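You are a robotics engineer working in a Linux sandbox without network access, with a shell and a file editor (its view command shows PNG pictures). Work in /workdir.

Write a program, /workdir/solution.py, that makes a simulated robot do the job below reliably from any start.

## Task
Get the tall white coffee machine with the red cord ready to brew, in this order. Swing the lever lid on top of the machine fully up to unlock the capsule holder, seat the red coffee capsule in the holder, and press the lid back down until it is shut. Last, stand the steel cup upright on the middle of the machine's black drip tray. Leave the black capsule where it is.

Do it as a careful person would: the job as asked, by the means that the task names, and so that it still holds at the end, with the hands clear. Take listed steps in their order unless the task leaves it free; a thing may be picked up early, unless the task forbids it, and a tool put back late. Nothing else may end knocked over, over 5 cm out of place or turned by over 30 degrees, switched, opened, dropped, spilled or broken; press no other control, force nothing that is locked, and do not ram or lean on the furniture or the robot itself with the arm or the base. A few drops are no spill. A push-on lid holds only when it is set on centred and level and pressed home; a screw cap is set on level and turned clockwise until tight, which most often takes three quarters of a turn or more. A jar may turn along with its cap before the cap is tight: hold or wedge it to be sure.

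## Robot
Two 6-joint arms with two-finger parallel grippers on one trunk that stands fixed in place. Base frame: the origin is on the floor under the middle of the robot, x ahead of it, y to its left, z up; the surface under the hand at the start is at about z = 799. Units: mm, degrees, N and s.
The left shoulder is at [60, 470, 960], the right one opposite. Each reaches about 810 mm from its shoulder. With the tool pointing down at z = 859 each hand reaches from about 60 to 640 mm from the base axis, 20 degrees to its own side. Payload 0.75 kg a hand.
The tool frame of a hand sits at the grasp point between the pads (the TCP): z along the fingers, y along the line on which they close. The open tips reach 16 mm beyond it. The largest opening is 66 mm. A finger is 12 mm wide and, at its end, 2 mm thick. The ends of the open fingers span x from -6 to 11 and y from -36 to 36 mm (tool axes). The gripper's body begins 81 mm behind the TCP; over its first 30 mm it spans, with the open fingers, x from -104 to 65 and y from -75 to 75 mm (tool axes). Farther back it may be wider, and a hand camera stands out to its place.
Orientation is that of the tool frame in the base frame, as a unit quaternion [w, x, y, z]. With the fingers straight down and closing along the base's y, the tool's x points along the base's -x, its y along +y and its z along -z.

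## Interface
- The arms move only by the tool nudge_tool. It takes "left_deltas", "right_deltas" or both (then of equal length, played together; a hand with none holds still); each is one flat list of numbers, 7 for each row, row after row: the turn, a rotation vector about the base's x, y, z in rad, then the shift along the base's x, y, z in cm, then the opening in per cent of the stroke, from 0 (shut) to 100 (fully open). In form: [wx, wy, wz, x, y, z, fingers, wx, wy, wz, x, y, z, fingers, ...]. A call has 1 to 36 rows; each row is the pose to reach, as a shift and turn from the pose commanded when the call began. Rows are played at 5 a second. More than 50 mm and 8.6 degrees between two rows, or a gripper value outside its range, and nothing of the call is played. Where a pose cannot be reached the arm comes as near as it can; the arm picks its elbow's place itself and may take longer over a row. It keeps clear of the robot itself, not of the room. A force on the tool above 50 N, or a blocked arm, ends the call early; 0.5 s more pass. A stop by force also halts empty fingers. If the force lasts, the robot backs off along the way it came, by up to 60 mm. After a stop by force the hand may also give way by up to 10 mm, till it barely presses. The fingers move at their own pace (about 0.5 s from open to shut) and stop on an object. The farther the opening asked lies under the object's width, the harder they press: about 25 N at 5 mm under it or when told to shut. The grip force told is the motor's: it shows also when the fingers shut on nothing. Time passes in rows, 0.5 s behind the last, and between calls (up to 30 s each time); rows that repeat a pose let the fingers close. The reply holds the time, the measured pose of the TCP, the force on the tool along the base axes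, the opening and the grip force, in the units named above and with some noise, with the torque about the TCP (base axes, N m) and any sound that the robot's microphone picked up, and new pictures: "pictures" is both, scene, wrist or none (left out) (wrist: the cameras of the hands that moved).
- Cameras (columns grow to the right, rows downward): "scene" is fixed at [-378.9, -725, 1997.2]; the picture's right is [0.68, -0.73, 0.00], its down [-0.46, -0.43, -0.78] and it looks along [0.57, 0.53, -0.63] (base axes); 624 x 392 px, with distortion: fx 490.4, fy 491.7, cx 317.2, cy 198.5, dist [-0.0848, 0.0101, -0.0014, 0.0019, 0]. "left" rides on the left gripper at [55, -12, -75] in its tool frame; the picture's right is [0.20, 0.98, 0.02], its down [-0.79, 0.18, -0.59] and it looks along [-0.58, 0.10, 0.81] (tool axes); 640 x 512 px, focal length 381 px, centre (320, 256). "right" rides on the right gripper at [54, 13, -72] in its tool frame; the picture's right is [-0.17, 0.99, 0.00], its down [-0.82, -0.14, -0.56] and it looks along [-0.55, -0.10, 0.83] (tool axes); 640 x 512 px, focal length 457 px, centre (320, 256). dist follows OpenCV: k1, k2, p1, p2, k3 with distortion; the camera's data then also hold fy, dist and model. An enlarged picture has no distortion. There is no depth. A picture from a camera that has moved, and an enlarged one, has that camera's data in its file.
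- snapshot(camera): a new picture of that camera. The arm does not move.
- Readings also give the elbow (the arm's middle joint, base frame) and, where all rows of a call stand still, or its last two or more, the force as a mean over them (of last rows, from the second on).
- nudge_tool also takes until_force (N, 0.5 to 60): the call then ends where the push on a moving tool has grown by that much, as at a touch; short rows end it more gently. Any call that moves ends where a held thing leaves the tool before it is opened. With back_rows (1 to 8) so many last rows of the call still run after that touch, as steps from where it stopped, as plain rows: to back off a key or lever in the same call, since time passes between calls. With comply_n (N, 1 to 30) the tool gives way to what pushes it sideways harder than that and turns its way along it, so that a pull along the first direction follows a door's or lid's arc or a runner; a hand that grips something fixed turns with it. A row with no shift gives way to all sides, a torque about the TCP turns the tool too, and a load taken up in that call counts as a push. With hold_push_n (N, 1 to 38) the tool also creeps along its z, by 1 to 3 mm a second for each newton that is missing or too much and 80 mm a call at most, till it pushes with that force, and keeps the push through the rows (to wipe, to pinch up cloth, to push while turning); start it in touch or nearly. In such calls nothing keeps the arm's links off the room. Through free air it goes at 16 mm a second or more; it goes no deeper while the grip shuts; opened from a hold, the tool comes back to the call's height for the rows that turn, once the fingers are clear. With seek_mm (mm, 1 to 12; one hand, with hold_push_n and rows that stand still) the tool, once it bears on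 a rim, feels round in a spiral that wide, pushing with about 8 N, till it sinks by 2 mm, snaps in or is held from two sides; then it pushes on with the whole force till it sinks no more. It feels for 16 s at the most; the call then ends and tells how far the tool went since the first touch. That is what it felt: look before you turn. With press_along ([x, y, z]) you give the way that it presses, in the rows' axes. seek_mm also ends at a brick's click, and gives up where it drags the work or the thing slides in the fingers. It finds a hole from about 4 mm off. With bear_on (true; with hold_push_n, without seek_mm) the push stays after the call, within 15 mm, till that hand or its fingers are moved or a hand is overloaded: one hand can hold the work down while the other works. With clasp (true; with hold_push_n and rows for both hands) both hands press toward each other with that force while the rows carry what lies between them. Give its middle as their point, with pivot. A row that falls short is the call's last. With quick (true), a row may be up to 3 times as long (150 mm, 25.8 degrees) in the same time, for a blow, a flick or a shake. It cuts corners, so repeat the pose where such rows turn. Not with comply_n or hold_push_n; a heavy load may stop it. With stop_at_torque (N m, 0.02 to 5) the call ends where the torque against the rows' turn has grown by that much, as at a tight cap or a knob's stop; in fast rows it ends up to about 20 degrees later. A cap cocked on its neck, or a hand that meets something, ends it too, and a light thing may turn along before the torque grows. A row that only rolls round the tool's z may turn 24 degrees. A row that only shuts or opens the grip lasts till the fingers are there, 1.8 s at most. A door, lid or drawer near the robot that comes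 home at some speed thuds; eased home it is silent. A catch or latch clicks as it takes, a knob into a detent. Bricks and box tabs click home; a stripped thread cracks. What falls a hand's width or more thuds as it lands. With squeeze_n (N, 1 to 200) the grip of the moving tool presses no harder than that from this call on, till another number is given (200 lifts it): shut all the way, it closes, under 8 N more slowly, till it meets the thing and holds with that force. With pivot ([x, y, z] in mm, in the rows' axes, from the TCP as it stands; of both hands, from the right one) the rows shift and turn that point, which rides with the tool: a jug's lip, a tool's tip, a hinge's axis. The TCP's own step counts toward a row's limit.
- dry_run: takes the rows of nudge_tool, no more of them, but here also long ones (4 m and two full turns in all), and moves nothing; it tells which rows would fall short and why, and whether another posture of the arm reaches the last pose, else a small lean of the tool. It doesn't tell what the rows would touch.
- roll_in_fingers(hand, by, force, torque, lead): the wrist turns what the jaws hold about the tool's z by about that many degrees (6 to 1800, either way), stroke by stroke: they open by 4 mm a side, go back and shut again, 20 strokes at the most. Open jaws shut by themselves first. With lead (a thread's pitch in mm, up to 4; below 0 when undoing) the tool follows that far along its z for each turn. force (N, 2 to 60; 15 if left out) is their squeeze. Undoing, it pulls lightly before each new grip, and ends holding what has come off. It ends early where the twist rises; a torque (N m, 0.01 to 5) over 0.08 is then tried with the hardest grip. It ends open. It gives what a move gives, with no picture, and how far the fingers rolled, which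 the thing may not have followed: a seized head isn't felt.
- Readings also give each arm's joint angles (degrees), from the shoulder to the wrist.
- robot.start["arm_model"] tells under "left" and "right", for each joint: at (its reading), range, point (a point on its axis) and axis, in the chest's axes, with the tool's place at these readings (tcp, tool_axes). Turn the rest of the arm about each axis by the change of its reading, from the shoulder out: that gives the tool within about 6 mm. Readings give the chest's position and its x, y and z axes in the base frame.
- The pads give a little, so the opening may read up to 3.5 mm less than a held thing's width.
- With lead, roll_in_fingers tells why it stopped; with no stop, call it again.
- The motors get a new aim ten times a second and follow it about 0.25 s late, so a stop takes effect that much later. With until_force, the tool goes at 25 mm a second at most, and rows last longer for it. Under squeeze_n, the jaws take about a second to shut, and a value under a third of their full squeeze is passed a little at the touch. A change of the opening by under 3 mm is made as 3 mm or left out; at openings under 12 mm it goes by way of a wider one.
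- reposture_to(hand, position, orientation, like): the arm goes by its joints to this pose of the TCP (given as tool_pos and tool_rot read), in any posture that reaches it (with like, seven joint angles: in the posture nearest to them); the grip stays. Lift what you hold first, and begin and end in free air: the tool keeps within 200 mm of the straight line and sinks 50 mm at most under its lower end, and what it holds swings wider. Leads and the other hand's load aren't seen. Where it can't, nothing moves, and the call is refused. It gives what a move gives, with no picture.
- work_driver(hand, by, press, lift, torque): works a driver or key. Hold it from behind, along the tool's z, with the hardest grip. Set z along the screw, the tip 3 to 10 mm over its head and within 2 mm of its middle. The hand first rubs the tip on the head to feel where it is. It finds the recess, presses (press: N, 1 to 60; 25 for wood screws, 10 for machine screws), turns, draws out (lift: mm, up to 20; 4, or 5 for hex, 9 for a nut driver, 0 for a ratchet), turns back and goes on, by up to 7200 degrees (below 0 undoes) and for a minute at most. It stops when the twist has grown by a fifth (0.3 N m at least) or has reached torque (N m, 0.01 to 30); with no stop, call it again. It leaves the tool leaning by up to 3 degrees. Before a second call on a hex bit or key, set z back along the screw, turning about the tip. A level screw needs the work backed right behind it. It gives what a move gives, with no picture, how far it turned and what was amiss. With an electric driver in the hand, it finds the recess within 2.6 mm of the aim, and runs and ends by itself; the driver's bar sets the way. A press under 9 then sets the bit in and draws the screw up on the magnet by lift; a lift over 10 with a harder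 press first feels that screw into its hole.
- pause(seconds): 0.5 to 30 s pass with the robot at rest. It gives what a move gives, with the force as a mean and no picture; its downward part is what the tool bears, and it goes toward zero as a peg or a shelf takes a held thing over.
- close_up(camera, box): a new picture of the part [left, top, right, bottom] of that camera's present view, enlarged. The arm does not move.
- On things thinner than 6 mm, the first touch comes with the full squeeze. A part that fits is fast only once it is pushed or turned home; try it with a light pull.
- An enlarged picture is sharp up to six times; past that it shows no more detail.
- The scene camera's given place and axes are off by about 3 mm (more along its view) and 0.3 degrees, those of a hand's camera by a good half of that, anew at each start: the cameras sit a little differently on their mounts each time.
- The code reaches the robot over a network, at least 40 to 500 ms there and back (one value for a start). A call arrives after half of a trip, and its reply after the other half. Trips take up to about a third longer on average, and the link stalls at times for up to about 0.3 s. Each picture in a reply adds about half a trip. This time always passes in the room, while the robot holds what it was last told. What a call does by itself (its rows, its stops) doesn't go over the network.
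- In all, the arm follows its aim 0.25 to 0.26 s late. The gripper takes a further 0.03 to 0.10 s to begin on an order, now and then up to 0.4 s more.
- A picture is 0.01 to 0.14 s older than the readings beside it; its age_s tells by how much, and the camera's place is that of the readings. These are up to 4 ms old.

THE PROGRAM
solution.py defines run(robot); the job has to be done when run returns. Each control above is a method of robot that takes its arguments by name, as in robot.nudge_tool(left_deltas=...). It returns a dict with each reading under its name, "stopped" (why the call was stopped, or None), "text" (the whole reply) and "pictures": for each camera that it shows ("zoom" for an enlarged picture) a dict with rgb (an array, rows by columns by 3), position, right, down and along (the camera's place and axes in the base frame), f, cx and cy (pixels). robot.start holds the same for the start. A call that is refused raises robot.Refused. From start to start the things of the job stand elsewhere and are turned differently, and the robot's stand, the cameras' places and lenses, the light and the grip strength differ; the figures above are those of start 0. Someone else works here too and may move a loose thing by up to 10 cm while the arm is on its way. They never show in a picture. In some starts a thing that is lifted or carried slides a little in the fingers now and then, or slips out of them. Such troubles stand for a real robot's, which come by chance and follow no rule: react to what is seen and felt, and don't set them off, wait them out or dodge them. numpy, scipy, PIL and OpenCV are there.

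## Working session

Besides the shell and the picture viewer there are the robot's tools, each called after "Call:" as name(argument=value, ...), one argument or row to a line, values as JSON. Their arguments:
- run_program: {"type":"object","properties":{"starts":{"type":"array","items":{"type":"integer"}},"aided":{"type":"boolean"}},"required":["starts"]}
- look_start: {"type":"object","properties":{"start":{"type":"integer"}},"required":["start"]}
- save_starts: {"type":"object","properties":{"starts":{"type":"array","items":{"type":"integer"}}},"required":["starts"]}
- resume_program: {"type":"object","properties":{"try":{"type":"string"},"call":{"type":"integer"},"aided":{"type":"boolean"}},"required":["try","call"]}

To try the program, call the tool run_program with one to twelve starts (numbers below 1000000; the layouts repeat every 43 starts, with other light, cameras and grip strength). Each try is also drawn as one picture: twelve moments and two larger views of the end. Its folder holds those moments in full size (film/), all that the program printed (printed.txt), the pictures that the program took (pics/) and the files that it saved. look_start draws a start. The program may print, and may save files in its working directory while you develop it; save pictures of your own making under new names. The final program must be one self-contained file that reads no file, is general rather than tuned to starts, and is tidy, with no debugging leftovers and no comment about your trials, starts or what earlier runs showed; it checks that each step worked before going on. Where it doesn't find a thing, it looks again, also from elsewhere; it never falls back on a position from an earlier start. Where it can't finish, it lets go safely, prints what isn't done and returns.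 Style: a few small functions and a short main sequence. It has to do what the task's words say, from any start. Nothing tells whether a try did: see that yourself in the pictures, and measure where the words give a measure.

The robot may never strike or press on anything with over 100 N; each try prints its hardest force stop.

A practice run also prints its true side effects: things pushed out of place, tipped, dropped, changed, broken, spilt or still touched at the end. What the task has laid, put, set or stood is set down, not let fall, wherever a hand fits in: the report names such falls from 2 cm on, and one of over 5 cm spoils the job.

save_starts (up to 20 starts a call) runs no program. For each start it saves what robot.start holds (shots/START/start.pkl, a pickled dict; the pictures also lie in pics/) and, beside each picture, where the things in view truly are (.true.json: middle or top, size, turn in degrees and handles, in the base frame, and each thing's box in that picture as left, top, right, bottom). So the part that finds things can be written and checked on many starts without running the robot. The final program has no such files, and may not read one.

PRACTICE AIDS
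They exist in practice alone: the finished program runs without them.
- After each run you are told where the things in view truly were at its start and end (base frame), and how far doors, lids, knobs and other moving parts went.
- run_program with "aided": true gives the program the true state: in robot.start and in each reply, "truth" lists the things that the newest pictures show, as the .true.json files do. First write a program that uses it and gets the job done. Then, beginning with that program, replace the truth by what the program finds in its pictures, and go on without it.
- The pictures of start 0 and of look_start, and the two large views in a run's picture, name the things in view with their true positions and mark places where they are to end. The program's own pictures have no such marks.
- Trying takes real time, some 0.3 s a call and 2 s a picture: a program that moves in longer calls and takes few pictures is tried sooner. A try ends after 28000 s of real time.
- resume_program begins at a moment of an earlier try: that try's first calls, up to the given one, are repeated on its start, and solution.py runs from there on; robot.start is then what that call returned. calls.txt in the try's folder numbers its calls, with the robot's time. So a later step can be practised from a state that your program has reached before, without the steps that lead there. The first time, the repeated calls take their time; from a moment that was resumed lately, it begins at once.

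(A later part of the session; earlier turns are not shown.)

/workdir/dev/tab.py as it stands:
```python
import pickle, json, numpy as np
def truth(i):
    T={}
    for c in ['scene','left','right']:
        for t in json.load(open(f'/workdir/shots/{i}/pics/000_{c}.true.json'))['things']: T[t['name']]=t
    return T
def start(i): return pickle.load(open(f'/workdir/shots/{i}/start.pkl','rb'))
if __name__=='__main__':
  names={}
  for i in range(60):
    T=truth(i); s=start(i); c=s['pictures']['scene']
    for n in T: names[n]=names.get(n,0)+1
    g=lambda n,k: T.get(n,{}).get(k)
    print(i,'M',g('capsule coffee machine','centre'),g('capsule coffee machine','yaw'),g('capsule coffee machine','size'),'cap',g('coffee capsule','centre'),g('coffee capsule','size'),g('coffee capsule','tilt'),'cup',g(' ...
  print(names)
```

```bash
cd /workdir && cat src/3_vision.py src/6_main.py
```

```text
# ---------------------------------------------------------------- fitting shapes to pictures

class View:
    """One picture, its camera, and the parts of it that are known to be hidden."""

    def __init__(self, picture):
        self.rgb = cv2.GaussianBlur(np.asarray(picture['rgb'], np.float32), (0, 0), 0.8)
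        self.raw = cv2.imencode('.png', np.asarray(picture['rgb'], np.uint8))[1]  #D
        self.eye = np.array(picture['position'], float)
        self.axes = np.array([picture['right'], picture['down'], picture['along']])
        self.focal = np.array([picture['f'], picture.get('fy', picture['f'])])
        self.centre = np.array([picture['cx'], picture['cy']]) - 0.5
        self.dist = np.array(picture.get('dist', np.zeros(5)), float)
        self.hidden = np.zeros(self.rgb.shape[:2], bool)

    def moved(self, motion):
        """The same picture, with the camera's place corrected by this motion."""
        view = copy(self)
        view.eye, view.axes = apply(motion, self.eye), self.axes @ motion[:3, :3].T
        return view

    def behind(self, *solids):
        """The same picture, without what these convex solids cover."""
        view, hidden = copy(self), self.hidden.astype(np.uint8)
        for solid in solids:
            hull = cv2.convexHull(self.pixels(solid).astype(np.int32))
            cv2.fillConvexPoly(hidden, hull, 1)
            cv2.polylines(hidden, [hull], True, 1, 24)
        view.hidden = hidden > 0
        return view

    def depth(self, points):
        return (np.asarray(points) - self.eye) @ self.axes[2]

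    def pixels(self, points):
        local = (np.asarray(points) - self.eye) @ self.axes.T
        x, y = (local[..., k] / np.maximum(local[..., 2], 5) for k in (0, 1))
        k1, k2, p1, p2, k3 = self.dist
        r = np.minimum(x * x + y * y, 3)
        gain = 1 + r * (k1 + r * (k2 + r * k3)) + 2 * p1 * y + 2 * p2 * x
        return np.stack([x * gain + p2 * r, y * gain + p1 * r], -1) * self.focal + self.centre

    def ray(self, pixel):
        """The step in space for each mm of depth, through this pixel."""
        flat = ((np.asarray(pixel) - self.centre) / self.focal).reshape(1, 1, 2)
        return np.append(cv2.undistortPoints(flat, np.eye(3), self.dist), 1) @ self.axes

    def channel(self, weights):
        return np.where(self.hidden, np.nan, self.rgb @ np.float32(weights))

    def grey(self):
        return self.channel((0, 0.4, 0.6))


def sample(image, pixels):
    return map_coordinates(image, [pixels[..., 1], pixels[..., 0]], order=1, cval=np.nan)


def covered(view, solid, points):
    """Which points fall, in the picture, on this convex solid."""
    hull = cv2.convexHull(view.pixels(solid).astype(np.float32))
    return np.array([cv2.pointPolygonTest(hull, tuple(p), True) > -1 for p in view.pixels(points)], bool)


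def outline(view, solid, spacing):
    """Points on a convex solid's silhouette, with their outward normals in the picture."""
    pixels = view.pixels(solid)
    first = cv2.convexHull(pixels.astype(np.float32), returnPoints=False)[:, 0]
    second = np.roll(first, -1)
    sides = pixels[second] - pixels[first]
    lengths = np.linalg.norm(sides, axis=1) + 1e-9
    ends = np.cumsum(lengths)
    stations = np.linspace(0, ends[-1], int(np.clip(ends[-1] / spacing, 12, 160)), endpoint=False)
    k = np.searchsorted(ends, stations, side='right')
    left = ((ends[k] - stations) / lengths[k])[:, None]
    return solid[first[k]] * left + solid[second[k]] * (1 - left), sides[k, ::-1] * (1, -1) / lengths[k, None]


def contour(view, pose, parts):
    """The visible outline points of all parts, with normals that point from dark to bright."""
    points, normals = [np.zeros((0, 3))], [np.zeros((0, 2))]
    for corners, sign, facing in parts:
        solid = apply(pose, corners)
        sight = view.eye - solid.mean(0)
        if facing is not None and sight @ pose[:3, :3] @ facing < 0.25 * np.linalg.norm(sight):
            continue
        on, out = outline(view, solid, 4 if sign > 0 else 12)
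        seen = sample(view.hidden.astype(np.float32), view.pixels(on)) == 0
        if parts is CAPSULE_PARTS:
            seen &= ~covered(view, apply(pose, next(c for c, _, _ in parts if c is not corners)), on)
        elif facing is Z:
            seen &= ~covered(view, apply(pose, HEAD), on)
        points.append(on[seen])
        normals.append(sign * out[seen])
    return np.concatenate(points), np.concatenate(normals)


def find_edges(image, pixels, normals, reach):
    """How far along each normal the picture turns brighter; NaN where it doesn't."""
    steps = np.arange(-reach - 1, reach + 1.01, 0.25)
    profile = sample(image, pixels[:, None] + steps[:, None] * normals[:, None])
    slope = np.nan_to_num(profile[:, 6:] - profile[:, :-6]) / 1.5
    peak = (slope[:, 1:-1] >= slope[:, 2:]) & (slope[:, 1:-1] >= slope[:, :-2]) & (slope[:, 1:-1] > 3)
    merit = peak * slope[:, 1:-1] * np.exp(-0.5 * (steps[4:-4] / reach) ** 2)
    return np.where(peak.any(1), steps[4:-4][merit.argmax(1)], np.nan)


def adjust(view, pose, points, misfit, spread, tolerance):
    """Moves pose, by about spread (3 shifts, 3 turns) at most, till the points' misfit is least."""
    def motion(x):
        return shift(x[:3] * spread[:3]) @ about(points.mean(0), turn(x[3:] * spread[3:]))

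    def residuals(x):
        miss = misfit(view.pixels(apply(motion(x), points))).ravel() / tolerance
        return np.r_[np.sign(miss) * np.sqrt(np.log1p(miss ** 2)), x]

    return motion(least_squares(residuals, np.zeros(6), ftol=1e-4).x) @ pose


def fit(view, image, pose, parts, spread, reaches=(12, 8, 5, 3)):
    """Draws the parts' outlines onto the picture's edges. Gives the pose and the share that match."""
    for reach in reaches + (None,):
        points, normals = contour(view, pose, parts)
        pixels = view.pixels(points)
        offsets = find_edges(image, pixels, normals, reach or 6)
        found = np.isfinite(offsets)
        if found.sum() < 16:
            return pose, 0.0
        if reach is None:
            return pose, np.mean(np.abs(offsets) < 2)
        edges, across = (pixels + offsets[:, None] * normals)[found], normals[found]
        pose = adjust(view, pose, points[found], lambda p: ((p - edges) * across).sum(1), spread, reach / 4)


def align(view, image, pose, parts, span):
    """A first match for fit: slides the outlines up to span pixels over the picture."""
    points, normals = contour(view, pose, parts)
    if len(points) < 16:
        return pose
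    level = np.log(cv2.GaussianBlur(image, (0, 0), 2) + 25)
    slides = np.array(list(product(np.arange(-span, span + 1, 3), repeat=2)))[:, None]
    pixels = view.pixels(points)
    matches = []
    for roll, scale in product((-4, 0, 4), (0.95, 1, 1.05)):
        placed = scale * (pixels - pixels.mean(0)) @ turn(Z, roll)[:2, :2] + pixels.mean(0)
        some, step = placed[::2] + slides, 4 * normals[::2]
        contrast = np.nan_to_num(sample(level, some + step) - sample(level, some - step), nan=0.2)
        merit = np.clip(contrast, -1, 0.6).mean(1)
        matches.append((merit.max(), placed + slides[merit.argmax()]))
    goal = max(matches, key=lambda match: match[0])[1]
    swing = np.cross(view.ray(pixels.mean(0)), view.ray(goal.mean(0))) / np.sum(view.ray(goal.mean(0)) ** 2)
    motion = about(view.eye, turn(np.degrees(swing)))
    return adjust(view, motion @ pose, apply(motion, points), lambda p: p - goal, (8, 8, 8, 3, 3, 3), 20)


def best_match(matches, enough):
    """The best of these (candidate, merit) pairs; the search ends at the first that is good enough."""
    best = (None, -np.inf)
    for match in matches:
        best = max(best, match, key=lambda m: m[1])
        if best[1] > enough:
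            break
    return best


def peaks(places, scores, apart, count):
    """Indices of the best places that lie apart from each other."""
    scores, best = np.nan_to_num(scores, nan=-np.inf), []
    for _ in range(count):
        best.append(scores.argmax())
        scores[np.linalg.norm(places - places[best[-1]], axis=1) < apart] = -np.inf
    return best


# ---------------------------------------------------------------- recognising things

def machine_likeness(view, white, places, heading):
    """For each place, how well a dark tray and side panels on a white body show there."""
    def shade(points):
        pixels = view.pixels(places[:, None] + apply(turn(Z, heading), points))
        return np.nan_to_num(sample(white, pixels), nan=0.4)

    def contrast(bright, dark):
        return np.quantile(shade(bright), 0.35, axis=1) - np.quantile(shade(dark), 0.65, axis=1)

    merit = contrast(slab(TRAY - 6 * Z, (69, 72, 0), 44, steps=3), ring(48, 0, 10) + TRAY)
    merit += 0.5 * contrast(ring(30, 352, 6) - 45 * X, [TAB.mean(0)])
    for side in (-1, 1):
        panel = np.array([-13.5, 61 * side, 257])
        around = panel + [(-45, 0, -15), (-45, 0, 15), (-65, 0, 0), (42, 0, -15), (42, 0, 15)]
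        sight = view.eye - places - 257 * Z
        facing = sight @ turn(Z, heading)[:3, 1] * side / np.linalg.norm(sight, axis=1)
        merit += np.clip(facing, 0, 0.6) * contrast(around, panel + ring(18, 0, 5)[:, [0, 2, 1]])
    return merit


def machine_candidates(view):
    """Rough poses at which the machine may stand on the counter, facing the robot; best first."""
    white = (view.rgb / np.percentile(view.rgb, 97, axis=(0, 1))).min(2).clip(0, 0.9)

    def search(xs, ys, headings, count):
        places = np.array(list(product(xs, ys, [800.0])))
        merit = np.array([machine_likeness(view, white, places, heading) for heading in headings])
        return [(places[k], headings[merit[:, k].argmax()], merit[:, k].max())
                for k in peaks(places, merit.max(0), 60, count)]

    near = np.arange(-24, 25, 3)
    found = [search(place[0] + near, place[1] + near, heading + near[3:-3], 1)[0] for place, heading, _ in
             search(np.arange(250, 900, 12), np.arange(-1150, 300, 12), np.arange(-72, 49, 12), 6)]
    return [shift(place) @ turn(Z, heading) for place, heading, _ in sorted(found, key=lambda f: -f[2])]


def fit_machine(view, guess, parts, span, spread):
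    """The machine's pose near the guess, and the share of its outlines that match the picture."""
    image = view.grey()
    pose, _ = fit(view, image, align(view, image, guess, parts, span), parts, spread, (12, 12, 8, 5))
    pose, _ = fit(view, image, pose, parts + STRIPES, spread, (3, 3))
    return fit(view, image, pose, parts, spread, ())


def counter_grid(machine, height):
    """Points at this height over the stretch of counter that lies before the robot."""
    grid = apply(machine, list(product(np.arange(-380, 130, 4), np.arange(-300, 1000, 4), [height])))
    return grid[grid[:, 0] > 150]


def dark_discs(view, places, inner, outer, count, contrast):
    """The places at which a dark disc stands out most from a brighter ring around it."""
    level = np.log(view.channel((0.8, 0.2, 0)) + 15)
    inside = sample(level, view.pixels(places[:, None] + np.r_[ring(inner, 0, 10), ring(inner / 2, 0, 3)]))
    around = sample(level, view.pixels(places[:, None] + ring(outer, 0, 16)))
    merit = np.quantile(around, 0.2, axis=1) - np.quantile(inside, 0.7, axis=1)
    return [places[k] for k in peaks(places, merit, outer, count) if merit[k] > contrast]


def red_spots(view, places, count):
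    """The places that are much redder than a ring around them."""
    redness = np.log((view.rgb[..., 0] + 8) / (view.rgb[..., 1] + 8))
    inside = sample(redness, view.pixels(places[:, None] + ring(10, 0, 8)))
    around = sample(redness, view.pixels(places[:, None] + ring(45, 0, 12)))
    merit = np.median(inside, axis=1) - np.quantile(around, 0.8, axis=1)
    return [places[k] for k in peaks(places, merit, 50, count) if merit[k] > 0.15]


def patches(mask):
    """Middle and area of each patch in the mask."""
    borders, _ = cv2.findContours(mask.astype(np.uint8), cv2.RETR_EXTERNAL, cv2.CHAIN_APPROX_SIMPLE)
    moments = [cv2.moments(cv2.convexHull(border)) for border in borders]
    return [(np.array([m['m10'], m['m01']]) / m['m00'], m['m00']) for m in moments if m['m00'] > 6]


# ---------------------------------------------------------------- the job

STEPS = [('swing the lid up', open_lid), ('seat the red capsule', seat_capsule),
         ('press the lid shut', shut_lid), ('stand the cup on the tray', stand_cup)]


def free_hand(work, arm):
    """Stands down what the hand still holds, lets go, backs off and parks it."""
    if arm.held:
        check_hold(arm)
        arm.line(shift(20 * Z) @ arm.pose @ shift(-20 * Z))
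        put_down(work, arm, *handover_spot(work, arm))
    if arm.gap > arm.opening + 3:
        arm.fingers(STROKE)
    if work.hand_room(arm, arm.pose, arm.gap) < 15:
        arm.line(arm.pose @ shift(-50 * Z))
    work.park(arm)


def free_hands(work):
    for arm, _ in product((work.left, work.right), range(3)):
        with suppress(Trouble, work.robot.Refused):
            free_hand(work, arm)


def attempt(work, name, step, tries=6):
    """Does a step, looking afresh after each mishap. Tells whether it worked."""
    for _ in range(tries):
        try:
            if not work.surveyed:
                survey(work)
            step(work)
            note('DONE', name)  #D
            return True
        except (Trouble, work.robot.Refused) as trouble:
            print(f'Trying to {name}: {trouble}')
            note('TROUBLE', trouble)  #D
            free_hands(work)
    return False


def run(robot):
    work, to_do = Workplace(robot), list(STEPS)
    while to_do and attempt(work, *to_do[0]):
        to_do.pop(0)
    free_hands(work)
    print('Not done: ' + ', '.join(name for name, _ in to_do) if to_do else 'The machine is ready to brew.')
```

```bash
cd /workdir && cat src/4_things.py; cat build.sh dev/two.py dev/hooks.py dev/ed.py lg
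```

```text
class Capsule:
    """The red capsule: how it is recognised and held."""
    name = 'red capsule'
    radius, height, height_doubt = 19.5, 27.0, 2
    parts = CAPSULE_PARTS
    opening, squeeze, held_gaps, shows_in_hand = STROKE, 15, (24, 44), True
    pitches = (72, 45, 58)  # the hand's pitch, best first; the last fits into the machine

    def __init__(self):
        self.pose = None

    def candidates(self, view, machine):
        return [shift(place + 9 * Z) for place in red_spots(view, counter_grid(machine, 18), 3)]

    def shading(self, view):
        """A picture in which it shows dark, and a mask of what has its colour."""
        return view.channel((-0.8, 1, 0)), (view.channel((-0.5, 1, 0)) < -4) & (view.rgb[..., 0] > 40)

    def measure(self, view, guess, tilt):
        """Its pose in this picture near the guess, or None. It may seem to lean by about tilt."""
        (image, mask), middle = self.shading(view), apply(guess, -9 * Z)
        scale = view.focal[0] / view.depth(middle)
        places = [view.eye + view.ray(pixel) * view.depth(middle)
                  for pixel, area in patches(mask) if 400 < area / scale ** 2 < 2600]
        if not places:
            return None
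        centred = shift(min(places - middle, key=np.linalg.norm)) @ guess
        starts = [about(apply(pose, -9 * Z), turn(view.axes[0], lean)) @ pose
                  for lean in (0, -2 * tilt, 2 * tilt) for pose in (centred, guess)]
        reaches = tuple(max(3, round(scale * mm)) for mm in (5, 3.5, 2, 1, 0.7))
        spread = (7, 7, 7, tilt, tilt, 0.1)
        pose, share = best_match((fit(view, image, start, self.parts, spread, reaches) for start in starts), 0.9)
        return pose if share > 0.75 else None

    def grips(self, pitch):
        """Hand poses in its own frame that hold it across the flange."""
        return [tool(np.zeros(3), 0, pitch) @ shift(-2.5, 0, -2)]

    def body(self):
        return np.r_[ring(19.5, 0, 8), ring(13, -27, 8)]


class BlackCapsule(Capsule):
    """The capsule that the hands have to keep clear of."""
    name = 'black capsule'

    def candidates(self, view, machine):
        return [shift(place + 9 * Z) for place in dark_discs(view, counter_grid(machine, 18), 11, 36, 4, 0.4)]

    def shading(self, view):
        image = view.channel((0.8, 0.2, 0))
        return image, image < 0.45 * np.nanmedian(image)


class Cup:
    """The steel cup. It is too wide for the fingers, so they pinch its wall."""
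    name = 'steel cup'
    opening, squeeze, held_gaps, shows_in_hand = 50, 12, (1, 22), False
    pitches = (65, 55, 36, 45)
    wall, height_doubt = 2.0, 20

    def __init__(self):
        self.pose = None
        self.radius, self.height = 34.5, 80.0

    @property
    def parts(self):
        return [(ring(self.radius - self.wall, 0), 1, None)]

    def candidates(self, view, machine):
        return [shift(place) for place in dark_discs(view, counter_grid(machine, self.height), 24, 46, 5, 0.1)]

    def measure(self, view, guess, tilt):
        """Its pose in this picture near the guess, or None. It may seem to lean by about tilt."""
        image = view.grey()
        scale = view.focal[0] / view.depth(guess[:3, 3])
        guess = align(view, image, guess, self.parts, min(32 * scale, 66))
        spread = 3 * (view.depth(guess[:3, 3]) / 8,) + (tilt, tilt, 0.1)
        pose, share = fit(view, image, guess, self.parts, spread, (10, 8, 5, 3))
        return pose if share > 0.65 else None

    def grips(self, pitch):
        """Hand poses in its own frame that pinch the wall to the left or to the right."""
        chord = 22 / np.tan(np.radians(pitch - 15)) + 8
        inner = self.radius - self.wall
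        across = (np.sqrt(max(inner ** 2 - chord ** 2 / 4, 200)) + self.radius) / 2
        return [tool((chord / 2 - 8, side * across, -22), 0, pitch) @ shift(-9.5, 0, -16) for side in (1, -1)]

    def body(self):
        return np.concatenate([ring(self.radius, -self.height * k / 2, 12) for k in range(3)])


# ---------------------------------------------------------------- the workplace

# What the hands keep clear of, in the machine's frame: (middle, half sizes, corner radius).
MACHINE_BLOCKS = [((0, 0, 33), (145, 75, 33), 45), ((75, 0, 130), (85, 50, 130), 15),
                  ((-32, 0, 257), (84, 62, 48), 40), ((-117, 0, 243), (4, 28, 9), 0),
                  ((-78, 0, 204), (8, 8, 10), 8), ((400, 0, 500), (240, 2000, 1000), 0)]
LID_BLOCK = ((-45, 0, 331), (80, 50, 26), 30)
ROBOT_STAND = ((0, 0, 425), (195, 610, 425), 0)
# Points on the gripper's rail, its two cameras and the wrist, in the tool frame.
HAND_BODY = np.array(list(product((-22, 22), (-75, -38, 0, 38, 75), (-76, -106)))
                     + list(product((45, 66), (-22, 22), (-68, -86)))
                     + [(x, y, z) for x, z in ((-103, -92), (-82, -102), (-62, -112), (-110, -122))
                        for y in (-21, 0, 21)]
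                     + list(product((-35, 40), (-35, 35), (-140, -200, -240))))
# Ways round obstacles, shortest first: (the upper arm's angle at most, rise of the hand).
DETOURS = [(90, 0), (90, 30), (90, 65), (20, 0), (90, 110), (0, 0), (-20, 0), (-20, 110), (-40, 0), (-60, 0)]


def block_distance(points, middle, half, radius):
    beyond = np.abs(points - middle) - half
    flat = beyond[:, :2] + radius
    sides = np.c_[np.linalg.norm(flat.clip(0), axis=1) + flat.max(1).clip(None, 0) - radius, beyond[:, 2]]
    return (np.linalg.norm(sides.clip(0), axis=1) + sides.max(1).clip(None, 0)).min()


class Workplace:
    """The robot, what it knows of the machine and the loose things, and its ways among them."""

    def __init__(self, robot):
        self.robot = robot
        self.arms = self.right, self.left = Arm(robot, 'right'), Arm(robot, 'left')
        self.things = self.capsule, self.cup, self.spare = Capsule(), Cup(), BlackCapsule()
        self.machine, self.lid, self.surveyed = None, 0, False
        self.scene = View(robot.start['pictures']['scene'])

    @property
    def slant(self):
        """1 or -1: which way the right hand has to veer from its arm to face the machine."""
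        return np.copysign(1, heading_of(self.machine[:, 0]) - self.right.bearing(self.machine[:3, 3]))

    def lid_pose(self, angle):
        return self.machine @ about(HINGE, turn(Y, angle))

    def overview(self):
        self.scene = View(self.robot.snapshot(camera='scene')['pictures']['scene'])
        return self.scene

    def close_up(self, point, half_size):
        size = np.array(self.scene.rgb.shape[1::-1])
        half = np.clip(half_size * self.scene.focal[0] / self.scene.depth(point), 30, 190) * size / size[1]
        middle = np.clip(self.scene.pixels(point), half, size - half)
        box = np.r_[middle - half, middle + half].astype(int).tolist()
        return View(self.robot.close_up(camera='scene', box=box)['pictures']['zoom'])

    def room(self, points, but=None):
        """How far these points are from the nearest obstacle, leaving out the counter and one thing."""
        gaps = [block_distance(points, *ROBOT_STAND)]
        gaps += [block_distance(points, arm.shoulder - 50 * Z, (75, 75, 90), 75) for arm in self.arms]
        for thing in self.things:
            if thing is not but and thing.pose is not None:
                half = (thing.radius, thing.radius, thing.height / 2)
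                gaps.append(block_distance(apply(np.linalg.inv(thing.pose), points), -half[2] * Z, half, half[0]))
        if self.machine is not None:
            local = apply(np.linalg.inv(self.machine), points)
            gaps += [block_distance(local, *block) for block in MACHINE_BLOCKS]
            gaps.append(block_distance(apply(np.linalg.inv(self.lid_pose(self.lid)), points), *LID_BLOCK))
        return min(gaps)

    def hand_room(self, arm, pose, gap, but=None, load=()):
        """How far the hand, with the points of its load, is from the nearest obstacle or the counter."""
        fingers = np.concatenate(arm.finger_solids(gap))
        points = apply(pose, np.vstack([HAND_BODY, fingers, (fingers + np.roll(fingers, -4, 0)) / 2, *load]))
        above = np.inf if self.machine is None else points[:, 2].min() - self.machine[2, 3]
        return min(self.room(points, but), above + 5)

    def shortfall(self, arm, route):
        """By how much a route of joint angles comes too near to things, or takes a load off the counter."""
        poses = np.array([arm.at(at) for a, b in zip(route, route[1:]) for at in np.linspace(a, b, 14)])
        rooms = np.array([self.hand_room(arm, pose, arm.gap, arm.held, arm.load) for pose in poses])
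        wanted = [min(30, *(rooms[end] - 2 + distance(pose, poses[end]) / 15 for end in (0, -1))) for pose in poses]
        lack = max(wanted - rooms)
        if arm.held:
            depths = apply(np.linalg.inv(self.machine), poses[:, :3, 3])[:, 0]
            lack = max(lack, (min(depths[0], depths[-1], -230) - depths.min()) / 10 - 1)
        return lack

    def travel(self, arm, joints):
        """Swings the arm to these joints, raising it and drawing it in as far as it takes to pass everything."""
        routes = []
        for out, back in sorted(product(range(len(DETOURS)), repeat=2), key=sum):
            stops = [arm.drawn_in(end, *DETOURS[k]) for end, k in ((arm.joints, out), (joints, back)) if k]
            routes.append([arm.joints, *stops, joints])
        route, merit = best_match(((route, -self.shortfall(arm, route)) for route in routes), 0)
        note(' travel', arm.side, [k for k, r in zip(sorted(product(range(len(DETOURS)), repeat=2), key=sum), routes) if r is route], -merit)  #D
        for stop in route[1:]:
            if np.abs(stop - arm.joints).max() > 2:
                arm.swing(stop)

    def reach(self, arm, pose):
        if arm.ease(pose) < -8:
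            raise Trouble(f'the {arm.side} hand cannot get to {pose[:3, 3].round()}')
        self.travel(arm, arm.solve(pose))

    def park(self, arm, outward=0):
        """Folds the arm back over the robot's stand, turned outward by so many degrees."""
        self.travel(arm, np.array([-arm.sign * outward, -62, 147, 0, 75, 0.0]))

    def uncover(self, point):
        """Parks each arm where it doesn't hide this point from the scene camera."""
        sight = np.linspace(point, self.scene.eye, 60)
        for arm in self.arms:
            def margin(outward):
                links = apply(shift(arm.shoulder) @ turn(Z, -arm.sign * outward),
                              [(-230, 0, 200), (-80, 0, 210), (60, 0, 220), (190, 0, 170), (130, 0, 60)])
                return min(np.linalg.norm(sight[:, None] - links, axis=2).min(), 190) - abs(outward) / 10
            self.park(arm, max((0, -35, 35, 70, 105), key=margin))

    def find_machine(self):
        """Finds the machine with the scene camera, moving the arms out of its sight if need be."""
        parts = BODY_PARTS if self.lid > 2 else SHUT_PARTS
        for outward in (-self.right.joints[0], 105, -35, 35):
            self.park(self.right, outward)
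            for rough in machine_candidates(self.overview())[:3]:
                view = self.close_up(apply(rough, (-45, 0, 190)), 210)
                guesses = [rough @ about(-60 * X, turn(Z, angle)) for angle in (0, -14, 14)]
                spread = (20, 20, 8, 0.2, 0.2, 8)
                pose, share = best_match((fit_machine(view, guess, parts, 24, spread) for guess in guesses), 0.88)
                note('scene machine', pose[:3, 3], heading_of(pose[:, 0]), share)  #D
                if share > 0.7:
                    self.machine = shift(apply(pose, TRAY)) @ turn(Z, heading_of(pose[:, 0])) @ shift(-TRAY)
                    return
        if self.machine is None:
            raise Trouble('the coffee machine was not found')

    def spot(self, thing):
        """The thing's pose on the counter as the scene camera shows it now, or None."""
        view = self.overview()
        for guess in thing.candidates(view, self.machine):
            pose = thing.measure(self.close_up(guess[:3, 3], 100), guess, 0.2)
            if pose is not None:
                stretch = (guess[2, 3] - view.eye[2]) / (pose[2, 3] - view.eye[2])
                note('spot', thing.name, view.eye + stretch * (pose[:3, 3] - view.eye), 'stretch%', 100 * stretch)  #D
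                if 0.85 < stretch < 1.15:
                    if thing is self.cup:
                        thing.radius = thing.wall + stretch * (thing.radius - thing.wall)
                    return shift(view.eye + stretch * (pose[:3, 3] - view.eye))
        return None
#!/bin/bash
# build.sh [final | extra files]
cd /workdir
if [ "$1" = final ]; then cat src/[1-9]_*.py | grep -v '#D$' > solution.py; else cat src/[1-9]_*.py "$@" dev/hooks.py > solution.py; fi
python3 -m py_compile solution.py && rm -rf __pycache__
attempt.__defaults__=(3,)


# ======== development hooks
import pickle, time, re, traceback
np.set_printoptions(suppress=True, linewidth=250)
DEV = dict(n=0, t=0, truth={}, ov=0, calls=[])
def note(*a):
    s = ' '.join(str(np.round(x, 2 if abs(x) < 1 else 1)) if isinstance(x, float) else str(np.round(x, 1)) if isinstance(x, np.ndarray) else str(x) for x in a)
    s = re.sub(r'(?<=\S) +', ' ', s).replace('[ ', '[').replace('. ', ' ').replace('.]', ']')
    open('log.txt', 'a').write(f"{DEV['n']} {s}\n")
def tru(name):
    return ' | '.join(' '.join(f'{k[0]}={t[k]}'.replace('.0', '').replace(',', '') for k in ('centre', 'top', 'tilt', 'now', 'at') if k in t) for t in DEV['truth'].get(name.replace('red ', 'coffee '), []))
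def keep(tag, *a): DEV.setdefault('keep', []).append((DEV['n'], tag, pickle.loads(pickle.dumps(a))))
def vw(v): return dict(rgb=v.raw, eye=v.eye, axes=v.axes, focal=v.focal, centre=v.centre, dist=v.dist, hidden=np.packbits(v.hidden))
class Spy:
    def __init__(s, robot):
        s._r = robot; s.start = robot.start; s.Refused = robot.Refused; s._t(robot.start)
    def _t(s, r):
        T = r.get('truth') or []
        for t in T: DEV['truth'][t['name']] = [{**u, 'at': DEV['n']} for u in T if u['name'] == t['name']]
        if T: DEV.setdefault('all', {})[DEV['n']] = T
    def __getattr__(s, name):
        f = getattr(s._r, name)
        def g(**k):
            r = f(**k); DEV['n'] += 1; s._t(r); DEV['t'] = r.get('time_s', DEV['t'])
            extra = {a: b for a, b in r.items() if not re.match(r'(left|right)(_| joints)|chest|time_s|text|truth|pictures|stops so far|[\d.]+ times', a) and b}
            if extra: note('  !!', name, extra)
            if 'time_s' in r: DEV['calls'].append((name, k, {a: b for a, b in r.items() if a not in ('pictures', 'truth', 'text')}))
            return r
        return g
_fit = fit
def fit(view, image, pose, parts, spread, reaches=(12, 8, 5, 3)):
    out, share = _fit(view, image, pose, parts, spread, reaches)
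    if len(parts) < 4 or reaches == ():
        im = np.ascontiguousarray((view.rgb * np.where(view.hidden, 1, 1)[..., None] + view.hidden[..., None] * np.array([0, 0, 50])).clip(0, 255).astype('u1'))
        for u in view.pixels(contour(view, out, parts)[0]): cv2.circle(im, (int(u[0] + .5), int(u[1] + .5)), 1, (0, 255, 0), -1)
        cv2.putText(im, '%d %.2f' % (DEV['n'], share), (5, 40), 0, .8, (255, 255, 0), 2); DEV['ov'] += 1
        cv2.imwrite('ov_%03d_%03d.jpg' % (DEV['n'], DEV['ov']), im[..., ::-1])
    return out, share
_run = run
def run(robot):
    try: _run(Spy(robot))
    except Exception as e: note('CRASH', traceback.format_exc()); print('CRASH', repr(e))
    finally:
        note('END t', DEV['t']); pickle.dump(DEV['calls'], open('calls.pkl', 'wb')); pickle.dump((DEV.get('all'), DEV.get('keep')), open('truth.pkl', 'wb'))
def sub(f,a,b,n=1):
    f='/workdir/'+f if '/' in f else __import__('glob').glob(f'/workdir/src/{f}_*.py')[0]
    s=open(f).read(); assert s.count(a)>=1,(f,a); open(f,'w').write(s.replace(a,b,n))
def cut(f,a,b,new):
    """replace from a (incl.) up to b (excl.; None = end)"""
    f='/workdir/'+f if '/' in f else __import__('glob').glob(f'/workdir/src/{f}_*.py')[0]
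    s=open(f).read(); i=s.index(a); j=len(s) if b is None else s.index(b,i); open(f,'w').write(s[:i]+new+s[j:])
#!/bin/bash
# lg START [from-regex] [-m]: newest log of a start
d=$(ls -d /workdir/runs/*_start$1 | tail -1); echo == $d
if [ "$3" = -m ]; then sed -n "/${2:-.}/,\$p" $d/log.txt; else sed -n "/${2:-.}/,\$p" $d/log.txt | grep -v -e ' mv ' -e travel -e fingers\ [0-9] ; fi
```

```bash
cd /workdir && ./lg 141 | cut -c1-230 | tail -90; cat dev/t16.py
```

```text
10 spot black capsule [612.8 73.8 819.4] stretch% 98.6
13   sight 1.0
13   correct r [-3.9 -4 5.1 0.2 1 -1.7] -> [-0.6 -0.1 -0.1 0.3 1 1 2.4 4.2 7.4]
16   sight 1.0
16   correct r [-7.6 6 -5 0.7 0.4 -0.1] -> [-0.8 0.5 0.1 0.4 -0.2 1.4 -5.7 5.7 9.6]
19   sight 1.0
19   correct r [1 -2.2 1.6 -0.3 0.4 0.4] -> [-0.7 0.7 0.2 0.3 -0.3 1.3 -4.9 3.3 12.6]
19 lid angle 0.5 0.8335598 c=[624 -355 1136] n=-0 a=19
23   correct r [2.5 1.9 -2.8 -0.2 0.9 0.8] -> [-0.6 0.7 0.4 0.3 -0.5 1.5 -2.6 3.4 12.4]
30   sight 0.88
30   correct r [-8.7 -3.8 -0.1 0.7 2.3 2.9] -> [-0.4 1.1 0.1 0.2 0 1.6 -9.7 -3.5 15.6]
30 lid angle 99.5 0.33800465 c=[715 -344 1195] n=100 a=30
30 DONE swing the lid up
31 PICK left red capsule 11.7 -0.0 72.0
34 inspect red capsule [426.1 225.6 819.4] (array([430 , 228 , 813.6]), np.float64(1.4)) c=[427 225 806] t=0 a=34 | c=[614 73 806] t=0 a=34
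34   correct l [0 0 5.9 -1.4 -0.4 0 ] -> [-0 -0.2 -0.2 -0.6 -0.5 -0.1 -0 0 1.7]
34 spare [626.8 66.2 815.2]
34 spare [626.9 66.1 815.1]
37 inspect red capsule [432.7 223.3 819.4] (array([431.7, 222.5, 820.9]), np.float64(0.4)) c=[427 225 806] t=0 a=37 | c=[614 73 806] t=0 a=37
37   correct l [0 -0 -1.5 -0.4 -0.1 0 ] -> [-0 -0.1 -0.3 -0.7 -0.7 -0.2 -0 0 0.6]
37 spare [624.6 65.5 817.4]
43 hold 35.7 [4.4 0.7 2 ] (array([3.8, 1.8, 1.2]), array([0.8, 1.6, -0.2])) c=[429 225 828] t=1 a=43 | c=[614 73 806] t=0 a=43
43 handover 14.6 [440.3 -1.5 819.8] -51.3
46 hold 35.3 [3.8 1.8 1.2] (array([4.1, 1.9, 0.3]), array([2.3, -0.6, -0.8])) c=[437 1 837] t=2 a=46 | c=[614 73 806] t=0 a=46
53 PUT 1.4 [2.4 0.2 0.4 -1.2 1.3 3.8]
53 release c=[438 1 806] t=1 a=53 | c=[614 73 806] t=0 a=53
55 released c=[438 1 806] t=0 a=55 | c=[614 73 806] t=0 a=55
56 PICK right red capsule 11.7 0.0 58.0
59 inspect red capsule [441.1 -1.9 821.4] (array([430.5, -2.4, 816 ]), np.float64(1.5)) c=[438 1 806] t=0 a=59 | c=[614 73 806] t=0 a=59
59   correct r [0 0 3.4 1 -1.2 0 ] -> [-0.3 0.8 0.3 0.2 -0.1 1.6 -8.9 -3.3 16.4]
59 spare [618.4 75.1 812 ]
62 inspect red capsule [431.4 -2 818.4] (array([430.3, -3.7, 820.4]), np.float64(1.2)) c=[438 1 806] t=0 a=62 | c=[614 73 806] t=0 a=62
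62   correct r [0 0 -0.9 1.1 -0.4 0 ] -> [-0.3 0.9 0.2 0.2 -0.2 1.6 -9.2 -3.5 15.5]
62 spare [613.8 71.3 815.7]
68 hold 34.6 [4 -1.2 2.1] (array([4.1, 1.2, 1.2]), array([-0 , 1.7, 0 ])) c=[435 4 828] t=0 a=68 | c=[614 73 806] t=0 a=68
68 VIA 4.1 [37 19.7 116.1 -50.5 18.1 68.8]
73 hold 34.3 [4.1 1.2 1.2] (array([3.5, 1.6, 0.2]), array([-1.9, 3.8, 1.3])) c=[563 -402 1164] t=2 a=73
73   sight 1.0
73   correct r [7 5.8 -6.6 0.7 -0.3 0.6] -> [-0.3 0.7 0.5 0.3 -0.5 1.6 -2.4 1.7 9.2]
74 above c=[616 -357 1139] t=2 a=74 t=[619 -355 1097] a=74
75 SEAT c=[617 -356 1118] t=3 a=75 t=[619 -355 1097] a=75
75 release c=[617 -356 1118] t=3 a=75
77 released c=[619 -358 1111] t=0 a=77
80   sight 1.0
80   correct r [0.3 -1.6 0.4 -0.3 0.1 -0.1] -> [-0.3 0.7 0.6 0.1 -0.5 1.6 -1.7 1.1 9.7]
80 seated (array([-0 , -2.2, -2 ]), 3) c=[619 -358 1111] t=0 a=80 t=[619 -355 1097] a=80
80 DONE seat the red capsule
83   sight 0.86
83   correct r [-7.8 -4.1 4.8 0.9 2 2.4] -> [-0.1 1.1 0.3 0.4 -0.3 1.6 -9.5 -6.2 15.5]
83 lid angle 99.5 0.33508873 c=[715 -344 1195] n=100 a=83
87   correct r [3.7 3.9 -1.9 0.2 -0.2 -0 ] -> [0 1.3 0.3 0.3 -0.3 1.8 -7.5 -5.5 16.4]
96   sight 1.0
96   correct r [9.2 -10.3 2.8 0 -0.4 3.3] -> [1.2 1.2 0.3 -0.3 -0.7 1.2 -1.3 -22.8 16.3]
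96 lid angle 3.5 0.55167294 c=[621 -345 1140] n=3.2 a=96
101   !! nudge_tool {'heard': 'click'}
106   sight 1.0
106   correct r [-0.2 -0.6 -0 0.5 0.4 1.8] -> [1.4 1.2 0.3 -0.1 -0.7 0.8 0 -27.9 16.9]
106 lid angle 0.5 0.7224524 c=[621 -345 1136] n=-0 a=106
106 DONE press the lid shut
107 PICK left steel cup 11.7 0.0 65.0
110 inspect steel cup [559.2 368.6 872.4] (array([561.8, 362 , 877.2]), np.float64(0.6)) c=[557 364 834] t=0 a=110
110   correct l [0 0 -4.8 -0.5 0.3 0 ] -> [-0 -0.1 -0.3 -0.9 -0.6 -0.3 -0 0 0.7]
113 inspect steel cup [561.5 361.4 877.2] (array([561 , 360.7, 878.4]), np.float64(0.5)) c=[557 364 834] t=0 a=113
113   correct l [0 0 -6 -0.1 0.5 0 ] -> [-0 -0.1 -0.2 -0.9 -0.5 -0.3 -0 0 0.9]
119 hold 2.8 [8.2 -32.2 -5.8] False c=[568 364 853] t=3 a=119
119 handover 14.9 [440.3 -1.5 878.2] -53.8
122 hold 2.8 [8.2 -32.2 -5.8] False c=[444 -5 864] t=3 a=122
130 PUT -0.51 [-2.6 -3.4 -0.7 -0.4 0.8 2.5 4.7]
130 release c=[447 -5 835] t=1 a=130
132 released c=[448 -5 834] t=0 a=132
133 PICK right steel cup 11.7 -15.0 45.0
136 inspect steel cup [440.9 -1.2 877.5] (array([437.1, -19.8, 876 ]), np.float64(1.9)) c=[448 -5 834] t=0 a=136
136   correct r [-0 0 -3.5 1.9 -0.3 0 ] -> [1.4 1.2 0.3 -0.1 -0.8 0.9 -0 -28.3 16.6]
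139 inspect steel cup [436.6 -19.5 875.9] (array([435.8, -20.8, 876.3]), np.float64(1.7)) c=[448 -5 834] t=0 a=139
139   correct r [0 0 -3.8 1.5 -0.8 0 ] -> [1.5 1.2 0.3 -0.1 -0.8 1 -0.1 -28.6 16.2]
145 hold 8.0 [6.6 -31.4 -10.6] False c=[458 7 853] t=4 a=145
145 VIA 12.4 [45.1 17.2 113.1 -71.3 26.4 94.9]
150 hold 8.0 [6.6 -31.4 -10.6] False c=[507 -321 931] t=12 a=150
157 PUT 4.8 [-1 -1 0.1 0.6 2.8]
157 STAND 9 c=[570 -336 907] t=15 a=157 t=[589 -347 859] a=157
157 release c=[570 -336 907] t=15 a=157
159 released c=[579 -332 901] t=0 a=159
163   sight 1.0
163   correct r [1.2 -0.7 -1.1 0.4 0.4 1.1] -> [1.6 1.2 0.3 0.2 -0.8 0.6 2.1 -31.8 15.8]
163 cup on tray [-8.7 14.8 84.3] 0.85 c=[579 -332 901] t=0 a=163 t=[589 -347 859] a=163
172   sight 1.0
172   correct r [0.2 0 -0 0.3 0.4 0.6] -> [1.7 1.2 0.3 0.4 -0.8 0.5 3.1 -33.2 16.4]
172 cup on tray [8.6 10.9 83 ] 1.4 c=[595 -334 901] t=0 a=172 t=[589 -347 859] a=172
172 DONE stand the cup on the tray
173 END t 291.3
from kp import *
import re
ims=[]
for run,n,T,(v,m,k) in kept('027*','sight'):
    log=open(f'/workdir/runs/{run}/log.txt').read()
    g=re.search(rf'^{n} lid angle (\S+) (\S+) .*n=(\S+)',log,re.M)
    if not g or k!=6 or n>50: continue
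    r=[fit_machine(v, about(v.eye, turn(v.axes[2], roll)) @ m, OPEN_PARTS, 75, (12, 12, 12, 3, 3, 3)) for roll in (0,-7,7)]
    print(run,[len(contour(v,r[0][0],[p])[0]) for p in OPEN_PARTS],[(round(float(s),2),(apply(p,HOLDER)-apply(m,HOLDER)).round(0).tolist()) for p,s in r])
    u=v.pixels(apply(r[0][0],HOLDER)).astype(int)
    ims.append(np.pad(draw(v,r[0][0],OPEN_PARTS),((150,150),(150,150),(0,0)))[u[1]+30:u[1]+280,u[0]-10:u[0]+260].copy())
mont(ims[:10],5)
```

```bash
cd /workdir && cat dev/kp.py dev/off.py; ls runs | tail -20
```

```text
from off import *
import pickle
def mkview(d):
    v=View(dict(rgb=cv2.imdecode(d['rgb'],1),position=d['eye'],right=d['axes'][0],down=d['axes'][1],along=d['axes'][2],f=d['focal'][0],fy=d['focal'][1],cx=d['centre'][0]+.5,cy=d['centre'][1]+.5,dist=d['dist']))
    v.hidden=np.unpackbits(d['hidden'])[:v.hidden.size].reshape(v.hidden.shape)>0; v.img=cv2.imdecode(d['rgb'],1); return v
def kept(pat,tag):
    for f in sorted(glob.glob(f'/workdir/runs/{pat}/truth.pkl')):
        A,K=pickle.load(open(f,'rb'))
        for n,t,a in K or []:
            if t==tag: yield f.split('/')[-2],n,(A or {}).get(n,[]),[mkview(x) if isinstance(x,dict) else x for x in a]
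def draw(v,pose,parts,text='',col=(0,255,0),im=None):
    im=np.ascontiguousarray(v.img.copy()) if im is None else im
    if pose is not None:
        for u in v.pixels(contour(v,pose,parts)[0]): cv2.circle(im,tuple(u.round().astype(int)),1,col,-1)
    cv2.putText(im,text,(5,500),0,.8,(255,255,0),2); return im
def mont(ims,cols,out='m1.png',k=1):
    ims=[cv2.resize(i,None,fx=k,fy=k,interpolation=cv2.INTER_AREA) for i in ims]; h=max(i.shape[0] for i in ims); w=max(i.shape[1] for i in ims)
    M=np.zeros((h*-(-len(ims)//cols),w*cols,3),'u1')
    for j,i in enumerate(ims): M[j//cols*h:j//cols*h+i.shape[0],j%cols*w:j%cols*w+i.shape[1]]=i
    cv2.imwrite('/workdir/dev/'+out,M[...,::-1])
"""offline environment: loads src as one namespace, fake robot from shots"""
import sys, glob; sys.path.insert(0,'/workdir/dev')
from tab import truth, start
import numpy as np
np.set_printoptions(suppress=True, linewidth=200, precision=1)
exec(''.join(open(f).read() for f in sorted(glob.glob('/workdir/src/[1-9]_*.py'))))
def note(*a): pass
class Fake:
    class Refused(Exception): pass
    def __init__(s,i): s.start=start(i)
def tmachine(i):
    T=truth(i); m=T['capsule coffee machine']
    return shift(*m['centre'][:2], m['foot_top_z'][0]) @ turn(Z, m['yaw']+90)
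def place(i):
    w=Workplace(Fake(i)); w.machine=tmachine(i); T=truth(i)
    if 'coffee capsule' in T: c=T['coffee capsule']; w.capsule.pose=shift(*c['centre'][:2], c['foot_top_z'][1]-1)
    if 'steel cup' in T:
        c=T['steel cup']; w.cup.pose=shift(*c['centre'][:2], c['foot_top_z'][1]); w.cup.radius=c['size'][1]/2+1; w.cup.height=c['size'][2]
    return w
025_start20
025_start4
026_start19
026_start20
026_start33
026_start34
026_start38
026_start42
027_start136
027_start137
027_start138
027_start140
027_start141
027_start145
027_start147
027_start151
027_start153
027_start154
027_start155
027_start156
```

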